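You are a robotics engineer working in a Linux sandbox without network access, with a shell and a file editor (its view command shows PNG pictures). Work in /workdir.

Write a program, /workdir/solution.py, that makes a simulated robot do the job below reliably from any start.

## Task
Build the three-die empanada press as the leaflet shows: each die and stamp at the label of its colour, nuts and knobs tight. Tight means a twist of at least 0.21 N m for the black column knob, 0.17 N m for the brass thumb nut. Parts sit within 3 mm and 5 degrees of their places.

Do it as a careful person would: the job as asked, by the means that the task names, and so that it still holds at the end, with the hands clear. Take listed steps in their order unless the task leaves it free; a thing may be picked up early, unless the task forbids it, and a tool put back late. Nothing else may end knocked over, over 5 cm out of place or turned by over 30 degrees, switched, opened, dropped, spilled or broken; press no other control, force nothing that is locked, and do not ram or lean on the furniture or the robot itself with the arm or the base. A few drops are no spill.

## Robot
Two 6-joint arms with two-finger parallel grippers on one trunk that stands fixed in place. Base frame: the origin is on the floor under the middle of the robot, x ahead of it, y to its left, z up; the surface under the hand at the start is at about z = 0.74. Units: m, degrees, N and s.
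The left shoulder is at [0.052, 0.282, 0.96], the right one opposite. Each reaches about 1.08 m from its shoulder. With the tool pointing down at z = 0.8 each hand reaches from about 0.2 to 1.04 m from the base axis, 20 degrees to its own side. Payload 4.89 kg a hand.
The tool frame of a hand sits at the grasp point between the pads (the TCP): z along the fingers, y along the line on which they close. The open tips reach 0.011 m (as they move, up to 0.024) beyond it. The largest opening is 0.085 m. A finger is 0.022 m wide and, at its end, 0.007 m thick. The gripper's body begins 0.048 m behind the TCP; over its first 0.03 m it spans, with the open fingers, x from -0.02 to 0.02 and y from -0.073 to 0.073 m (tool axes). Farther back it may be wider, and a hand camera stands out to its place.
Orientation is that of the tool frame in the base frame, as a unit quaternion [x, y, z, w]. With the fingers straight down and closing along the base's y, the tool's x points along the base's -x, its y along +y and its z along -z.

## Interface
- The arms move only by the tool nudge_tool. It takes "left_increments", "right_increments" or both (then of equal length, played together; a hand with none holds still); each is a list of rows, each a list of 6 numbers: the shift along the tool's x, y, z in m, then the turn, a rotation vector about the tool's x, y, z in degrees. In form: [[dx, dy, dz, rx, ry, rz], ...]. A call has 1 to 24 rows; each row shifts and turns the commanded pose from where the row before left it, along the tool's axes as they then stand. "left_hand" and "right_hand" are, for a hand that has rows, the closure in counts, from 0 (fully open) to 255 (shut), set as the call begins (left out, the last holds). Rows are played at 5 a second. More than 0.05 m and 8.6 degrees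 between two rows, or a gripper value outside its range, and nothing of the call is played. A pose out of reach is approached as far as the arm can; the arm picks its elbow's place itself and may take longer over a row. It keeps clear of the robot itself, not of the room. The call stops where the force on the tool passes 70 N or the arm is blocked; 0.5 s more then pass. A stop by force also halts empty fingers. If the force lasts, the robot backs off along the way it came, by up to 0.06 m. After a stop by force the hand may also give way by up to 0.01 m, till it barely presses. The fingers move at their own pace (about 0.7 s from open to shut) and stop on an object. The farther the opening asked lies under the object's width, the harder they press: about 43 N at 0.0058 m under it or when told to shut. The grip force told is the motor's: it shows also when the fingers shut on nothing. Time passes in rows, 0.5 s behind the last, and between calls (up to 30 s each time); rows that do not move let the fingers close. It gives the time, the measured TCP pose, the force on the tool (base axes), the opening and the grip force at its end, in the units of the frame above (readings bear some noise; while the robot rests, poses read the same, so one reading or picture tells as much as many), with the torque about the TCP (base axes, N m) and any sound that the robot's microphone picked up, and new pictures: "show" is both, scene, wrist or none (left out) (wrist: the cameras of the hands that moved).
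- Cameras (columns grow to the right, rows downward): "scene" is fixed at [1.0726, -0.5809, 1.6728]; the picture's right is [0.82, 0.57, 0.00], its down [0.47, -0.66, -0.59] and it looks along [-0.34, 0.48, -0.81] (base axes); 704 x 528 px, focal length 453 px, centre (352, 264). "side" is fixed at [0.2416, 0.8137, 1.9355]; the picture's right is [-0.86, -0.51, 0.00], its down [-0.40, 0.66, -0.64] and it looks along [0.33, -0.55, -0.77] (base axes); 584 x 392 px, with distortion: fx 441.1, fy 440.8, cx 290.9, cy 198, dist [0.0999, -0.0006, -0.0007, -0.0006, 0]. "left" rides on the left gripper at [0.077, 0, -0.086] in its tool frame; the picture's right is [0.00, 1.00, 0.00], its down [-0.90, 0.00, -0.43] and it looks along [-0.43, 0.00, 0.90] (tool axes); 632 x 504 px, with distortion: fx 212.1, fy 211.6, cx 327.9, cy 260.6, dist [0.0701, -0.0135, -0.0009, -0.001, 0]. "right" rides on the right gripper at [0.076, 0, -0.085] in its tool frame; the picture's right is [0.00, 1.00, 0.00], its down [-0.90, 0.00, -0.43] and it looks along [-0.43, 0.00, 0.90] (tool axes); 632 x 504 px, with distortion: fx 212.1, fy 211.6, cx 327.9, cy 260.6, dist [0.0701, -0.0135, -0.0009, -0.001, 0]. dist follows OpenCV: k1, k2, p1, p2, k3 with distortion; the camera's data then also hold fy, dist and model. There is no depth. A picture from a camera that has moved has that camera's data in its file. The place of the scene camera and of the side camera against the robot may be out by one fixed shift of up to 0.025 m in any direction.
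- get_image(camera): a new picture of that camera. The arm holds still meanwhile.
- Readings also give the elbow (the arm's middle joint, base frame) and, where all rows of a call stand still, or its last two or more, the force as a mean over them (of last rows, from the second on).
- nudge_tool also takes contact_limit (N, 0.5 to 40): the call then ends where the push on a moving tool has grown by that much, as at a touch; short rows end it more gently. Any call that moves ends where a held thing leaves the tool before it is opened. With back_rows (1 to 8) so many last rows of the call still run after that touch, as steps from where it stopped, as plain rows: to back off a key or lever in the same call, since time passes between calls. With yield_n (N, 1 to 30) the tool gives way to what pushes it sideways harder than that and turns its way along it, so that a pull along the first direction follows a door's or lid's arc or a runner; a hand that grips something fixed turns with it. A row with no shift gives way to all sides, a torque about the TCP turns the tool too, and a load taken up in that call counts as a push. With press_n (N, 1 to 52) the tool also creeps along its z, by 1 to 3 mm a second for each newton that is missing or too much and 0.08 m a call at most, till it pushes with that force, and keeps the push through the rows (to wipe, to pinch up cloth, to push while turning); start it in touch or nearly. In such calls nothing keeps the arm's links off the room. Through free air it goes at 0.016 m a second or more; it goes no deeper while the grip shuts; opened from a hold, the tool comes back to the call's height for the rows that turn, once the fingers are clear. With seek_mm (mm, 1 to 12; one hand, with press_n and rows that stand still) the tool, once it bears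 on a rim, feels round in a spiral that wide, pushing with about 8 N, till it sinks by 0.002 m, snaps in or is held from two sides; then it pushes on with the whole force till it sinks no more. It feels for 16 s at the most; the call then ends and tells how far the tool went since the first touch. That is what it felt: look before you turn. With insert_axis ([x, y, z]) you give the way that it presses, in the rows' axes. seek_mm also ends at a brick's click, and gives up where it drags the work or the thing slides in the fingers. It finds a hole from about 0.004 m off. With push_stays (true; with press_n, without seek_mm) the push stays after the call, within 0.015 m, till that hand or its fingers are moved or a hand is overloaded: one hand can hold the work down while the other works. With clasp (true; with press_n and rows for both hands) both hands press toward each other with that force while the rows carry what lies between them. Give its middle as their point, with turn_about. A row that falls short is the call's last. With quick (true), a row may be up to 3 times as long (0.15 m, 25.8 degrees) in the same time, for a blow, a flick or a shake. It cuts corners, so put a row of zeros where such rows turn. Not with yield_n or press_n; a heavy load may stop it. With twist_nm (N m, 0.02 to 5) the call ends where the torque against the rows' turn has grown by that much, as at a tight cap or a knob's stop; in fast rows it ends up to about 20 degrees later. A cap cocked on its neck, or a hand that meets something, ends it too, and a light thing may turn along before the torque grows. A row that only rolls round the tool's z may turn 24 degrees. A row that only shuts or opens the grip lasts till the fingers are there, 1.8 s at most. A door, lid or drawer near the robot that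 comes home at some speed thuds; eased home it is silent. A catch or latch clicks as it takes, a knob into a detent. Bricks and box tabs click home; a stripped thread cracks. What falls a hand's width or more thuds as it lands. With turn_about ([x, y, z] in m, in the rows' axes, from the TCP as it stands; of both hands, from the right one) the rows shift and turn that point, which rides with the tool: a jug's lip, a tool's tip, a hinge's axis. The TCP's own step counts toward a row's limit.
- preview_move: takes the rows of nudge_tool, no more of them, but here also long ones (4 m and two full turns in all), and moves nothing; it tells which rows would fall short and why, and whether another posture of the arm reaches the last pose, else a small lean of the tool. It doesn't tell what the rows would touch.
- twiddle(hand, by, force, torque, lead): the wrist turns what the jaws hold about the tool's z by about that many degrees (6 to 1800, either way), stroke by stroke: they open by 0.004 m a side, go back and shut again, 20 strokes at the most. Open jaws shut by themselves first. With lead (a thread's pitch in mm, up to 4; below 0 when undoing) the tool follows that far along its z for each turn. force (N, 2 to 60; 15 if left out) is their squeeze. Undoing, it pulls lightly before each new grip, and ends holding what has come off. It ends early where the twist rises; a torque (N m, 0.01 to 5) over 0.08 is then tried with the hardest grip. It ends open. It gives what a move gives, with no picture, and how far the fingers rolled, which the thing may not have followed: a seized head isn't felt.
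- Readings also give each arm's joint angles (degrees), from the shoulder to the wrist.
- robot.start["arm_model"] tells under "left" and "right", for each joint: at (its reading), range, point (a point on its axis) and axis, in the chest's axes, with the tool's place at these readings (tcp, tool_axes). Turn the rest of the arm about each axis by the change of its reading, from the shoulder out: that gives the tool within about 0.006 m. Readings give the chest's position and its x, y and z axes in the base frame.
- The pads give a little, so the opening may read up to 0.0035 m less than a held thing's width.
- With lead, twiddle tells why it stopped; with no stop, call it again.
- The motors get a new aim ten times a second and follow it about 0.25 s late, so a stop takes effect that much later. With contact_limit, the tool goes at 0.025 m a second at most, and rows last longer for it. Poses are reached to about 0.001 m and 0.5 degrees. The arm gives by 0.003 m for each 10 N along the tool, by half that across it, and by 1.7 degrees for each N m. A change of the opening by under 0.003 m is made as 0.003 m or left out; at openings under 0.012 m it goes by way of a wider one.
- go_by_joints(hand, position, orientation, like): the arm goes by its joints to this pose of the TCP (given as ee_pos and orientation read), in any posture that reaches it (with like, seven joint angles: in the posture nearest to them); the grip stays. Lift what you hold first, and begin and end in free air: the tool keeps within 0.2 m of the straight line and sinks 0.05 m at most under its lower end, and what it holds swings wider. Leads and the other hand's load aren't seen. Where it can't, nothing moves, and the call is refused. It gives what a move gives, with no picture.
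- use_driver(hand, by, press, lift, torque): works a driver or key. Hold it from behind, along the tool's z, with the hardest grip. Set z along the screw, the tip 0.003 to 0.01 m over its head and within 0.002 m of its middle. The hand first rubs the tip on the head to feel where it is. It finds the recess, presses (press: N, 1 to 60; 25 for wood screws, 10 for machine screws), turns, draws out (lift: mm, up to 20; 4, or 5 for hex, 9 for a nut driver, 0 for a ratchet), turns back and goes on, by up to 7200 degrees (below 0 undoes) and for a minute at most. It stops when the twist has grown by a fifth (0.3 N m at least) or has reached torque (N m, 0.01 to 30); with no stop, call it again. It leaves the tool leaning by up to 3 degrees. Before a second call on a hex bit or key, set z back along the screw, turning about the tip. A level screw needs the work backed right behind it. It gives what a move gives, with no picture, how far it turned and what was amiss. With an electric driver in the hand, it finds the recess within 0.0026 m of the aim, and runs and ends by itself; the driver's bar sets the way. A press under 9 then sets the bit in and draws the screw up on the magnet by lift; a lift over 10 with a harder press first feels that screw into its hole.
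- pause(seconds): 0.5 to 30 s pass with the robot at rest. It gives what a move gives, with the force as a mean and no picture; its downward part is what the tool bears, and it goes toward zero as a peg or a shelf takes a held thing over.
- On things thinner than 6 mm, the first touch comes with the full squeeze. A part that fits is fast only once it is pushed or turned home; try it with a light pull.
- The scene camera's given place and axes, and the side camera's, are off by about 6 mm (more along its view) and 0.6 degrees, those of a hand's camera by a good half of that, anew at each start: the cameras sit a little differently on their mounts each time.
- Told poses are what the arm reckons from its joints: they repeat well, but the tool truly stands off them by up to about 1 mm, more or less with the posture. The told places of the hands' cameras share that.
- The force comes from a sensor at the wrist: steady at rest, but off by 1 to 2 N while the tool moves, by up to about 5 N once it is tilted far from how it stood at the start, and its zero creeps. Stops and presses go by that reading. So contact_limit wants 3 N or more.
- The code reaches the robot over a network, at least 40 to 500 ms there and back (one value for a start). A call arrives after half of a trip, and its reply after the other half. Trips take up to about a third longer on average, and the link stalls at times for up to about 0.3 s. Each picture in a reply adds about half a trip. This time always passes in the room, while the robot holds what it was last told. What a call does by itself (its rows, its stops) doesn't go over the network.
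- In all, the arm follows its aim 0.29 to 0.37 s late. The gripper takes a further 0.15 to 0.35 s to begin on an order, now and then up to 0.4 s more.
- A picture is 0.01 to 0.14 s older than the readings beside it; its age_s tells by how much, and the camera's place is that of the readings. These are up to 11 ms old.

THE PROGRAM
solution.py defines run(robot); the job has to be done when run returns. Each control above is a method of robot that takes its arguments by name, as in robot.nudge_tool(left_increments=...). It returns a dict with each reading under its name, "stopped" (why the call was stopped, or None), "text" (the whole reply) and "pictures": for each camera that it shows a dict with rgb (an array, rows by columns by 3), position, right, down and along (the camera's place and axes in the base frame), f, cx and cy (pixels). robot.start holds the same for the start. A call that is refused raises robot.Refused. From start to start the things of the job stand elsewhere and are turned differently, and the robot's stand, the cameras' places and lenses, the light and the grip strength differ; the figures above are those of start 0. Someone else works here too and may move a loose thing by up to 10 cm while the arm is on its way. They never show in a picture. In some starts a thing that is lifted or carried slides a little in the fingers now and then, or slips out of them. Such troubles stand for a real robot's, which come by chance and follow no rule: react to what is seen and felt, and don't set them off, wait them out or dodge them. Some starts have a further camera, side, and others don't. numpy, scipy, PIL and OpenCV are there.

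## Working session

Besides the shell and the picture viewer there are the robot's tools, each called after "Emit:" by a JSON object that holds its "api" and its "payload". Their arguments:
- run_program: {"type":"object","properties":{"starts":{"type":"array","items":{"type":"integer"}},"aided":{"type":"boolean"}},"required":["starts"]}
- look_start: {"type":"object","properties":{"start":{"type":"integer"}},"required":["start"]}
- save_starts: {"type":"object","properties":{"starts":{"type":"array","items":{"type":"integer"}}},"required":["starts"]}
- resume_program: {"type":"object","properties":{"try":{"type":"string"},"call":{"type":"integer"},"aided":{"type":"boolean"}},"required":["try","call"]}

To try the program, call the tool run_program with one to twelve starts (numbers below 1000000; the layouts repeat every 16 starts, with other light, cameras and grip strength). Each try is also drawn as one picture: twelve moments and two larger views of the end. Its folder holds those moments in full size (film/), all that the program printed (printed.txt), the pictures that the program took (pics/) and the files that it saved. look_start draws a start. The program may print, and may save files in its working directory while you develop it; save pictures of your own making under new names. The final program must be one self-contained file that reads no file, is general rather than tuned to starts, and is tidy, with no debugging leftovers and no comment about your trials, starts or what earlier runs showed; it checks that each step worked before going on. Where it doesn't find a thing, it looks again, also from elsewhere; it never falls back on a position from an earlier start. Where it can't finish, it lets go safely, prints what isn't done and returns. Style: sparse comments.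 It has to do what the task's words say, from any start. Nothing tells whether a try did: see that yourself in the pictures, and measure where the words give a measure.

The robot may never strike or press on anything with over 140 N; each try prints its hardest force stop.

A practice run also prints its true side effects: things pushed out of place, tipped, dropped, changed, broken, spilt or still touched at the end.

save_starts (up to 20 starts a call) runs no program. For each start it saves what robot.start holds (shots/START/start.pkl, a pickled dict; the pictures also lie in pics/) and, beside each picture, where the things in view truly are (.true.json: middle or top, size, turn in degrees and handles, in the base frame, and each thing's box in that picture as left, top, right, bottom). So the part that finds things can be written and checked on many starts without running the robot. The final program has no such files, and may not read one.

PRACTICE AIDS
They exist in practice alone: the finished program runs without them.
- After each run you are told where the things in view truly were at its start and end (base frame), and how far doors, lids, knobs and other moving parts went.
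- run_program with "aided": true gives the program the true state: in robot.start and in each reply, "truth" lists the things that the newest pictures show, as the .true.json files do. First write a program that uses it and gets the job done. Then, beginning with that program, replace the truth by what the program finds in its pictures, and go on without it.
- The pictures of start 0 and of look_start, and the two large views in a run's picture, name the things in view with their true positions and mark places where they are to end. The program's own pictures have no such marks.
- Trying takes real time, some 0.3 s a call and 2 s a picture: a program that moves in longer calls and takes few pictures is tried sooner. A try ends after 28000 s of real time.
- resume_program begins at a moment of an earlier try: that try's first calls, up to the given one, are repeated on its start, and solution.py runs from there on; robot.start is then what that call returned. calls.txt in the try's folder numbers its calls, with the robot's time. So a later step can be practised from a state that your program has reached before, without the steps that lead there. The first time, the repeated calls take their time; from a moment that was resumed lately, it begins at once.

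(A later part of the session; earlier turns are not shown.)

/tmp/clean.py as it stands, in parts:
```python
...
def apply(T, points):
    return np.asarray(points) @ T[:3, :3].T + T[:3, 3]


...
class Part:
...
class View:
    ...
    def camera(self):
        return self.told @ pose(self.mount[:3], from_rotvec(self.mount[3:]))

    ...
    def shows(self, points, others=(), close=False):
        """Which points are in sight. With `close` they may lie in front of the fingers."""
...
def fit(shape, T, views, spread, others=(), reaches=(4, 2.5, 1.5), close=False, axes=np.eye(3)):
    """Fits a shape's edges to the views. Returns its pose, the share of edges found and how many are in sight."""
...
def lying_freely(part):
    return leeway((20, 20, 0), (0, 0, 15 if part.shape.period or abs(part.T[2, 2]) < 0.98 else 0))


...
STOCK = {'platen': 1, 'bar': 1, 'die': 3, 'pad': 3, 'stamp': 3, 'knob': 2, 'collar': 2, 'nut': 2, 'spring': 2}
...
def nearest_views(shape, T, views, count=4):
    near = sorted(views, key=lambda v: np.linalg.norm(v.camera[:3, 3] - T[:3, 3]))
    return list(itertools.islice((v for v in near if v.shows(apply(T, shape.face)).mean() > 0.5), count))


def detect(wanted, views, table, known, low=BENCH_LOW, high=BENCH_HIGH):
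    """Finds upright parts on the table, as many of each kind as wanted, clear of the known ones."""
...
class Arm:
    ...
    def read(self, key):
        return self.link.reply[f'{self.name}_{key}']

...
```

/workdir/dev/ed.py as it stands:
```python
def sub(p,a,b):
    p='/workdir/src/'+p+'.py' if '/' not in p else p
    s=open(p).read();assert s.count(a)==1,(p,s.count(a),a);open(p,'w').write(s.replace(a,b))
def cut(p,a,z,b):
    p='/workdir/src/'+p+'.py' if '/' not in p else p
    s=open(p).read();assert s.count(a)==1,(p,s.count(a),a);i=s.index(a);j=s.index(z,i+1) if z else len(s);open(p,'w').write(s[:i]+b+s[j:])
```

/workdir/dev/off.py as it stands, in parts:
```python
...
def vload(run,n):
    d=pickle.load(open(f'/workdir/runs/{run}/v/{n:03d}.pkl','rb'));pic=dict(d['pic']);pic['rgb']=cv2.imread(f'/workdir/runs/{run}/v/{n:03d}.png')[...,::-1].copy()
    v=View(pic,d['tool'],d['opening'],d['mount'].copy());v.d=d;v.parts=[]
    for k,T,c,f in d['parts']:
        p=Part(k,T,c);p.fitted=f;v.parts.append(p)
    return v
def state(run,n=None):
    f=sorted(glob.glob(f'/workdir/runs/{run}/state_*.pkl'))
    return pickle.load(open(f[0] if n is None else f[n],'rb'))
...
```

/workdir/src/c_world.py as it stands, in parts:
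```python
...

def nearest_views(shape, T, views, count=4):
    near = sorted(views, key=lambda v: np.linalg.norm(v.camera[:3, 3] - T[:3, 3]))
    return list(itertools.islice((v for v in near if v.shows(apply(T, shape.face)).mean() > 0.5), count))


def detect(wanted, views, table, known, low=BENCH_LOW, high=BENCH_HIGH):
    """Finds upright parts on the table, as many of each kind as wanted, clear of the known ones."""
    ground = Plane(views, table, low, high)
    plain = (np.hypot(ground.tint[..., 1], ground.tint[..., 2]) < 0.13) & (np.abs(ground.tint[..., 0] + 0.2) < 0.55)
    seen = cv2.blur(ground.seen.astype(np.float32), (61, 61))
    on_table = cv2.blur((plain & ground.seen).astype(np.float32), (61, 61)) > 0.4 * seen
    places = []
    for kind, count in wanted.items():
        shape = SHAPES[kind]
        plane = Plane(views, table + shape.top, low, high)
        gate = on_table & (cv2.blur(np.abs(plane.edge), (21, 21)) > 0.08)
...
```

View /tmp/m.png

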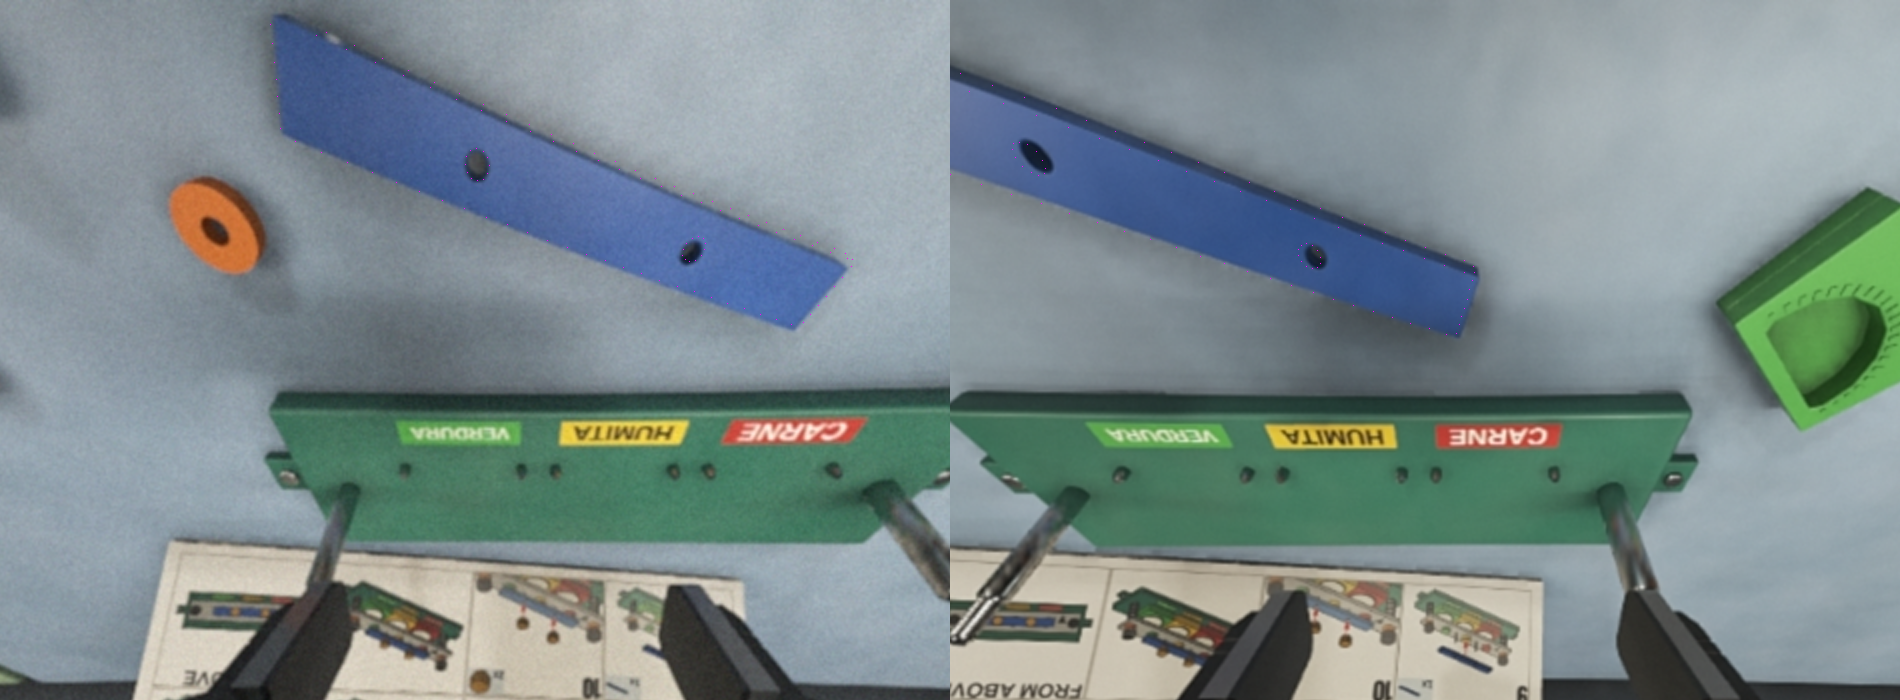

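```bash
cd /workdir; cat > /tmp/e.py <<'EOF'
exec(open('/workdir/dev/ed.py').read())
cut('c_vision',"def nearest_views(","\n\ndef detect",'''def nearest_views(shape, T, views, count=4):
    """The nearest views that show a part; those of one camera if possible, as the arms do not quite agree."""
    near = sorted(views, key=lambda v: np.linalg.norm(v.camera[:3, 3] - T[:3, 3]))
    near = [v for v in near if v.shows(apply(T, shape.face)).mean() > 0.5]
    own = [v for v in near if v.mount is near[0].mount]
    return (own if len(own) > 1 else near)[:count]
''')
EOF
python3 /tmp/e.py; cat > dev/t_det.py <<'EOF'
exec(open('/workdir/dev/off.py').read())
import os
for r in sorted(glob.glob('/workdir/runs/'+sys.argv[1])):
    run=r.split('/')[-1];st=state(run,0)
    ns=sorted(int(os.path.basename(f)[:-4]) for f in glob.glob(r+'/v/*.pkl'));V=[vload(run,n) for n in ns if n<=min(st['n'],25)]
    for v in V: v.mount=[a['mount'] for a in st['arms']][v.d['arm']=='right']
    known=[Part('base',st['base'],fitted=True),Part('leaflet',st['leaflet'],fitted=True)]
    F=detect(STOCK,V,st['table'],known);old=st['parts'];odd=[]
    sh=[]
    for p in F:
        d=min((np.linalg.norm(o['T'][:2,3]-p.T[:2,3]) for o in old if o['kind']==p.kind and o['colour']==p.colour),default=9)
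        if d>0.003: odd.append('%s %.0f'%(p,d*1000))
        sh.append((round(fit(p.shape,p.T,nearest_views(p.shape,p.T,V),lying_freely(p),known+[q for q in F if q is not p])[1],2),p.kind))
    print(run,len(F),len(old),odd,sorted(sh)[:3],flush=True)
EOF
(python3 dev/t_det.py '026_*' > /tmp/a.txt &  python3 dev/t_det.py '027_*' > /tmp/b.txt; wait); cat /tmp/a.txt /tmp/b.txt
```

```text
026_start32 19 19 [] [(0.72, 'nut'), (0.72, 'platen'), (0.73, 'nut')]
026_start33 19 19 [] [(0.59, 'spring'), (0.65, 'spring'), (0.69, 'pad')]
026_start34 19 19 [] [(0.59, 'spring'), (0.61, 'die'), (0.62, 'stamp')]
026_start35 19 19 [] [(0.6, 'pad'), (0.61, 'pad'), (0.61, 'platen')]
026_start36 19 19 [] [(0.64, 'spring'), (0.66, 'bar'), (0.68, 'nut')]
026_start37 19 19 [] [(0.77, 'platen'), (0.77, 'spring'), (0.78, 'pad')]
026_start38 19 19 [] [(0.75, 'spring'), (0.77, 'platen'), (0.8, 'die')]
026_start39 19 19 [] [(0.7, 'nut'), (0.73, 'spring'), (0.74, 'stamp')]
026_start40 18 18 [] [(0.63, 'die'), (0.67, 'spring'), (0.69, 'platen')]
026_start44 19 19 [] [(0.63, 'spring'), (0.68, 'spring'), (0.74, 'nut')]
026_start46 19 19 [] [(0.68, 'platen'), (0.75, 'pad'), (0.78, 'collar')]
026_start47 18 18 [] [(0.68, 'pad'), (0.69, 'knob'), (0.69, 'platen')]
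027_start48 19 19 [] [(0.73, 'nut'), (0.74, 'nut'), (0.75, 'platen')]
027_start49 19 19 [] [(0.58, 'pad'), (0.6, 'spring'), (0.62, 'spring')]
027_start50 19 19 [] [(0.67, 'spring'), (0.67, 'spring'), (0.69, 'platen')]
027_start51 19 19 [] [(0.65, 'pad'), (0.65, 'pad'), (0.72, 'die')]
027_start52 19 19 [] [(0.63, 'spring'), (0.75, 'nut'), (0.77, 'platen')]
027_start53 18 18 [] [(0.66, 'die'), (0.67, 'platen'), (0.69, 'nut')]
027_start54 19 19 [] [(0.7, 'spring'), (0.71, 'platen'), (0.72, 'die')]
027_start55 19 19 [] [(0.67, 'spring'), (0.7, 'spring'), (0.72, 'nut')]
027_start56 19 19 [] [(0.66, 'spring'), (0.74, 'platen'), (0.78, 'nut')]
027_start57 19 19 [] [(0.54, 'spring'), (0.59, 'pad'), (0.74, 'platen')]
027_start58 19 19 [] [(0.7, 'spring'), (0.75, 'spring'), (0.76, 'nut')]
027_start59 19 19 [] [(0.74, 'spring'), (0.75, 'pad'), (0.76, 'platen')]Traceback (most recent call last):
  File "/tmp/e.py", line 2, in <module>
    cut('c_vision',"def nearest_views(","\n\ndef detect",'''def nearest_views(shape, T, views, count=4):
    ~~~^^^^^^^^^^^^^^^^^^^^^^^^^^^^^^^^^^^^^^^^^^^^^^^^^^^^^^^^^^^^^^^^^^^^^^^^^^^^^^^^^^^^^^^^^^^^^^^^^
        """The nearest views that show a part; those of one camera if possible, as the arms do not quite agree."""
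        ^^^^^^^^^^^^^^^^^^^^^^^^^^^^^^^^^^^^^^^^^^^^^^^^^^^^^^^^^^^^^^^^^^^^^^^^^^^^^^^^^^^^^^^^^^^^^^^^^^^^^^^^^^
    ...<3 lines>...
        return (own if len(own) > 1 else near)[:count]
        ^^^^^^^^^^^^^^^^^^^^^^^^^^^^^^^^^^^^^^^^^^^^^^
    ''')
    ^^^^
  File "<string>", line 6, in cut
AssertionError: ('/workdir/src/c_vision.py', 0, 'def nearest_views(')
```

```bash
cd /workdir; sed -i "s/cut('c_vision'/cut('c_world'/" /tmp/e.py; python3 /tmp/e.py; grep -h missing runs/026_start4[07]/log.txt | uniq -f2; (python3 dev/t_det.py '026_*' > /tmp/a.txt &  python3 dev/t_det.py '027_*' > /tmp/b.txt; wait); cat /tmp/a.txt /tmp/b.txt
```

```text
24 81 missing {'spring': 1}
24 75 missing {'bar': 1}
026_start32 19 19 [] [(0.75, 'nut'), (0.75, 'platen'), (0.77, 'spring')]
026_start33 19 19 [] [(0.64, 'spring'), (0.71, 'spring'), (0.72, 'nut')]
026_start34 19 19 [] [(0.64, 'spring'), (0.69, 'stamp'), (0.73, 'platen')]
026_start35 19 19 [] [(0.74, 'pad'), (0.75, 'spring'), (0.76, 'platen')]
026_start36 19 19 [] [(0.67, 'spring'), (0.75, 'nut'), (0.76, 'spring')]
026_start37 19 19 [] [(0.77, 'spring'), (0.78, 'pad'), (0.79, 'spring')]
026_start38 19 19 [] [(0.75, 'spring'), (0.79, 'bar'), (0.79, 'stamp')]
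026_start39 19 19 [] [(0.71, 'nut'), (0.73, 'spring'), (0.74, 'stamp')]
026_start40 19 18 ['spring 324'] [(0.64, 'spring'), (0.67, 'spring'), (0.72, 'platen')]
026_start44 19 19 [] [(0.66, 'spring'), (0.71, 'spring'), (0.75, 'pad')]
026_start46 19 19 [] [(0.78, 'platen'), (0.8, 'nut'), (0.81, 'spring')]
026_start47 19 18 ['bar 9000'] [(0.77, 'platen'), (0.77, 'spring'), (0.77, 'stamp')]
027_start48 19 19 [] [(0.77, 'nut'), (0.77, 'nut'), (0.8, 'platen')]
027_start49 19 19 ['spring 4'] [(0.68, 'nut'), (0.69, 'spring'), (0.73, 'spring')]
027_start50 19 19 [] [(0.59, 'spring'), (0.67, 'spring'), (0.68, 'platen')]
027_start51 19 19 [] [(0.72, 'spring'), (0.73, 'spring'), (0.75, 'platen')]
027_start52 19 19 [] [(0.7, 'spring'), (0.77, 'nut'), (0.8, 'platen')]
027_start53 19 18 ['bar 9000'] [(0.76, 'nut'), (0.78, 'nut'), (0.78, 'platen')]
027_start54 19 19 [] [(0.7, 'spring'), (0.76, 'platen'), (0.79, 'stamp')]
027_start55 19 19 [] [(0.67, 'spring'), (0.7, 'spring'), (0.76, 'nut')]
027_start56 19 19 [] [(0.73, 'spring'), (0.81, 'platen'), (0.82, 'spring')]
027_start57 19 19 [] [(0.57, 'spring'), (0.7, 'pad'), (0.74, 'platen')]
027_start58 19 19 [] [(0.72, 'spring'), (0.75, 'spring'), (0.77, 'platen')]
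027_start59 19 19 [] [(0.73, 'spring'), (0.74, 'spring'), (0.78, 'platen')]
```

```bash
cd /workdir/dev; (FROM=di timeout 560 python3 dry.py 0 1 2 3 4 5 6 7 > /tmp/a.txt 2>&1 & FROM=di timeout 560 python3 dry.py 8 9 10 11 12 13 14 15 > /tmp/b.txt 2>&1; wait); cat /tmp/a.txt /tmp/b.txt | grep -v "is built" | cut -c1-270; cat /tmp/a.txt /tmp/b.txt | grep -c "is built"
```

```text
0 40s rows 1890 calls 215 di:l45/1 di:l45/1* di:r45/1 di:r45/1 pa:l22/1 pa:l30/0 pa:r35/1 sp:l45/1 sp:l45/1 pl:l45/1@87 co:l45/1 co:r45/1 kn:r45/1 [l14/160] kn:r45/1 [r29/144] st:r45/1 st:l45/1 st:l45/1 ba:l45/1 nu:r45/1 [l47/144] nu:l45/1 [l47/120]
1 25s rows 2297 calls 257 di:l47/0 di:l10/1* di:r35/1 di:r45/1 pa:l10/1* pa:l45/1 pa:l30/0 pa:l10/1* pa:r45/1 sp:l45/1 sp:l45/1 pl:r45/1@87 co:r45/1* co:l45/1 co:r45/1 kn:l45/1 [l29/120] kn:r45/1 [r47/120] st:l35/1 st:r45/1 st:r35/1 HAND ba:l35/1* ba:r35/1 nu:r45/1 [l47
2 30s rows 2011 calls 234 di:l47/0 di:l35/1 di:l35/1 pa:l30/0 pa:l15/0* pa:l35/1 pa:l45/1* pa:l30/0 sp:l45/1 sp:l45/1 pl:l45/1@93 co:l45/1 co:r45/1 kn:r22/1* kn:l45/1 [l29/136] kn:r45/1 [r47/96] st:l35/1 st:l35/1 st:r45/1 HAND ba:r35/1 nu:l45/1 [l47/128] nu:r45/1 [l47/1
3 35s rows 1905 calls 214 di:r45/1 di:l22/1* di:l45/1 di:r45/1 pa:l45/1 pa:l30/0 pa:l35/1 sp:l45/1 sp:l45/1 pl:l45/1@87 co:l45/1 co:r45/1 kn:r45/1 [l29/152] kn:r45/1 [r14/152] st:l45/1 st:l45/1 st:r35/1 ba:r45/1 nu:l45/1 [l47/136] nu:r45/1 [r29/128]
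4 25s rows 2179 calls 241 di:l45/1 di:l10/1* di:l45/1 di:l35/1 pa:l30/0 pa:l30/0 pa:l35/1* pa:r45/1 sp:l45/1 sp:l45/1 pl:l30/0@93 co:l52/1 co:r45/1 kn:l45/1 [l47/144] kn:r45/1 [r47/112] st:l45/1 st:l35/1 st:l45/1 HAND ba:r35/1 nu:r45/1 [l47/120] nu:r45/1 [l47/104]
5 31s rows 1818 calls 210 di:l45/1 di:r35/1 di:l22/1 pa:l45/1 pa:l30/0 pa:l22/1* pa:r45/1 sp:l45/1 sp:l45/1 pl:r45/1@93 co:r45/1 co:r45/1 kn:r45/1 [l29/152] kn:r45/1 [r14/152] st:r45/1 st:r45/1 st:r35/1 ba:r45/1 nu:r45/1 [r47/120] nu:r45/1 [r29/128]
6 25s rows 2097 calls 234 di:l45/1 di:l35/1* di:l45/1 di:r45/1 pa:l35/1 pa:l30/0 pa:l22/1* pa:r45/1 sp:l45/1 sp:r45/1 pl:l45/1@93 co:l45/1 co:r45/1 kn:l45/1 [l47/128] kn:r45/1 [r47/128] st:l35/1 st:r45/1 st:r35/1 HAND ba:r35/1 nu:r45/1 [l47/112] nu:r35/1 [r47/96]
7 34s rows 1790 calls 204 di:l45/1 di:l45/1 di:r45/1 pa:l35/1 pa:l30/0 pa:r45/1 sp:l45/1 sp:l45/1 pl:r45/1@93 co:r45/1 co:r45/1 kn:l45/1 [l29/152] kn:r45/1 [r14/152] st:l45/1 st:r45/1 st:r35/1 ba:r45/1 nu:r45/1 [l47/128] nu:r45/1 [r29/128]
8 33s rows 2105 calls 227 di:l22/1 di:l45/1* di:r45/1 di:l22/1 pa:l22/1 pa:l35/1 pa:l35/1* pa:r45/1 sp:l45/1 sp:l45/1 pl:r45/1@93 co:l45/1 co:r45/1 kn:l45/1 [l0/248] kn:r45/1 [r29/136] st:l45/1 st:l35/1 st:r45/1 ba:l45/1 nu:l45/1 [l29/152] nu:r45/1 [l47/136]
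9 32s rows 2194 calls 237 di:r45/1 di:l22/1* di:r45/1 di:l35/1* di:r45/1 pa:l22/1 pa:l0/0* pa:r45/1 pa:l35/1 sp:l45/1 sp:r45/1 pl:l45/1@87 co:r45/1 co:r45/1 kn:l45/1 [l14/160] kn:r45/1 [r29/144] st:l45/1 st:l45/1 st:l45/1 ba:l45/1 nu:r45/1 [l47/144] nu:r45/1 [r47/128]
10 34s rows 1890 calls 218 di:l35/1 di:l22/1* di:l45/1 di:l22/1 pa:l45/1 pa:l45/1 pa:l10/1* pa:l45/1 sp:r45/1 sp:r45/1 pl:r45/1@93 co:l45/1 co:r45/1 kn:l45/1 [l29/152] kn:r45/1 [r14/152] st:l45/1 st:r45/1 st:r45/1 ba:r45/1 nu:r45/1 [r47/120] nu:r45/1 [r29/128]
11 23s rows 1946 calls 217 di:l47/0 di:l35/1 di:l35/1 pa:l22/1 pa:l30/0 pa:l30/0 sp:l45/1 sp:r45/1 pl:l45/1@93 co:l45/1 co:r45/1 kn:l45/1 [l47/144] kn:r45/1 [r47/112] st:l45/1 st:l35/1 st:r45/1 HAND ba:l35/1 nu:r45/1 [l47/120] nu:r45/1 [l47/104]
12 29s rows 1894 calls 216 di:r45/1 di:l22/1* di:r45/1 di:r35/1 pa:l30/0 pa:r45/1 pa:r45/1 sp:l45/1 sp:r45/1 pl:l45/1@87 co:r45/1 co:r35/1 kn:r45/1 [l47/144] kn:r45/1 [r0/248] st:l45/1 st:r35/1 st:r35/1 ba:r35/1 nu:r45/1 [r47/136] nu:r45/1 [r29/144]
13 36s rows 1916 calls 221 di:l47/0 di:l45/1 di:l22/1* di:r35/1 pa:l45/1 pa:r45/1 pa:l30/0* pa:r45/1 sp:l45/1 sp:r45/1 pl:r45/1@87 co:l45/1 co:r45/1 kn:r45/1 [l47/144] kn:r45/1 [r0/248] st:l45/1 st:r35/1 st:r35/1 ba:r35/1 nu:r35/1 [r47/136] nu:r45/1 [r29/144]
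14 20s rows 1962 calls 222 di:l47/0 di:l52/1 di:l47/0 pa:l45/1 pa:l47/0 pa:l47/0 sp:l45/1 sp:l52/1 pl:l45/1@98 co:r35/1* co:l45/1 co:r45/1 kn:l45/1 [l47/112] kn:r45/1 [r47/72] st:l45/1 st:l45/1 st:r45/1 HAND ba:r35/1 nu:l45/1 [l47/88] nu:r52/1 [l47/56]
15 30s rows 1821 calls 211 di:l35/1 di:r35/1 di:l45/1 pa:l30/0 pa:l10/1* pa:r45/1 pa:r30/0 sp:l45/1 sp:r45/1 pl:l45/1@87 co:r45/1 co:r45/1 kn:r45/1 [l29/136] kn:r45/1 [r0/248] st:r45/1 st:r35/1 st:r35/1 ba:r35/1 nu:r45/1 [r29/120] nu:r45/1 [r29/144]
16
```

```bash
cd /workdir; python3 dev/final.py; cp solution.py dev/clean_028.py; grep -n "print(\|import \|#" solution.py | cut -c1-130
```

```text
unused local still_there count
unused local read_shank count
unused local sits count
unused local hand_over count
2272 lines
2:import contextlib
3:import functools
4:import itertools
5:import math
7:import cv2
8:import numpy as np
9:from scipy.ndimage import gaussian_filter, label as label_patches, map_coordinates
10:from scipy.spatial.distance import cdist
11:from scipy.spatial.transform import Rotation
21:# ---------------------------------------------------------------- frames
102:# ---------------------------------------------------------------- arm and gripper
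165:# ---------------------------------------------------------------- shapes of the parts
305:# Parts whose underside shows when they have tipped over.
310:# Carries prisms whose outline is drawn in y and z, and whose height runs along x.
357:# ---------------------------------------------------------------- pictures
595:# ---------------------------------------------------------------- finding things
601:# Where a fit may start from, against the place that the top face suggests.
717:def footprint(part, margin=0.0):
726:    return cv2.intersectConvexConvex(footprint(a, margin), footprint(b))[0] > 25
769:# ---------------------------------------------------------------- finding a part that may lie any way up
771:# What the prisms of a part look like, where that is not its flavour's colour.
774:# The tilts at which a part comes to rest on a level top.
1001:# ---------------------------------------------------------------- moving an arm
1142:# ---------------------------------------------------------------- planning
1145:# Per kind: where the pads meet (x, y), the height of their lowest corner, the width there (all mm),
1146:# the headings of the hand against the part, and a cost. The platen swings in a grip that is askew.
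1160:# The lean and spin of the hand, and what they cost: the camera sees best from above the part.
1498:# ---------------------------------------------------------------- handling parts
1569:    # ------------------------------------------------------------ survey
1632:    # ------------------------------------------------------------ keeping track
1748:    # ------------------------------------------------------------ taking and leaving
1954:# ---------------------------------------------------------------- turning knobs and nuts
2054:    # ------------------------------------------------------------ from hand to hand
2116:# ---------------------------------------------------------------- the job
2254:                print(f'{name}: {trouble}')
2267:        print('not done: ' + ', '.join(step[0] for step in steps) if steps else 'the press is built')
```

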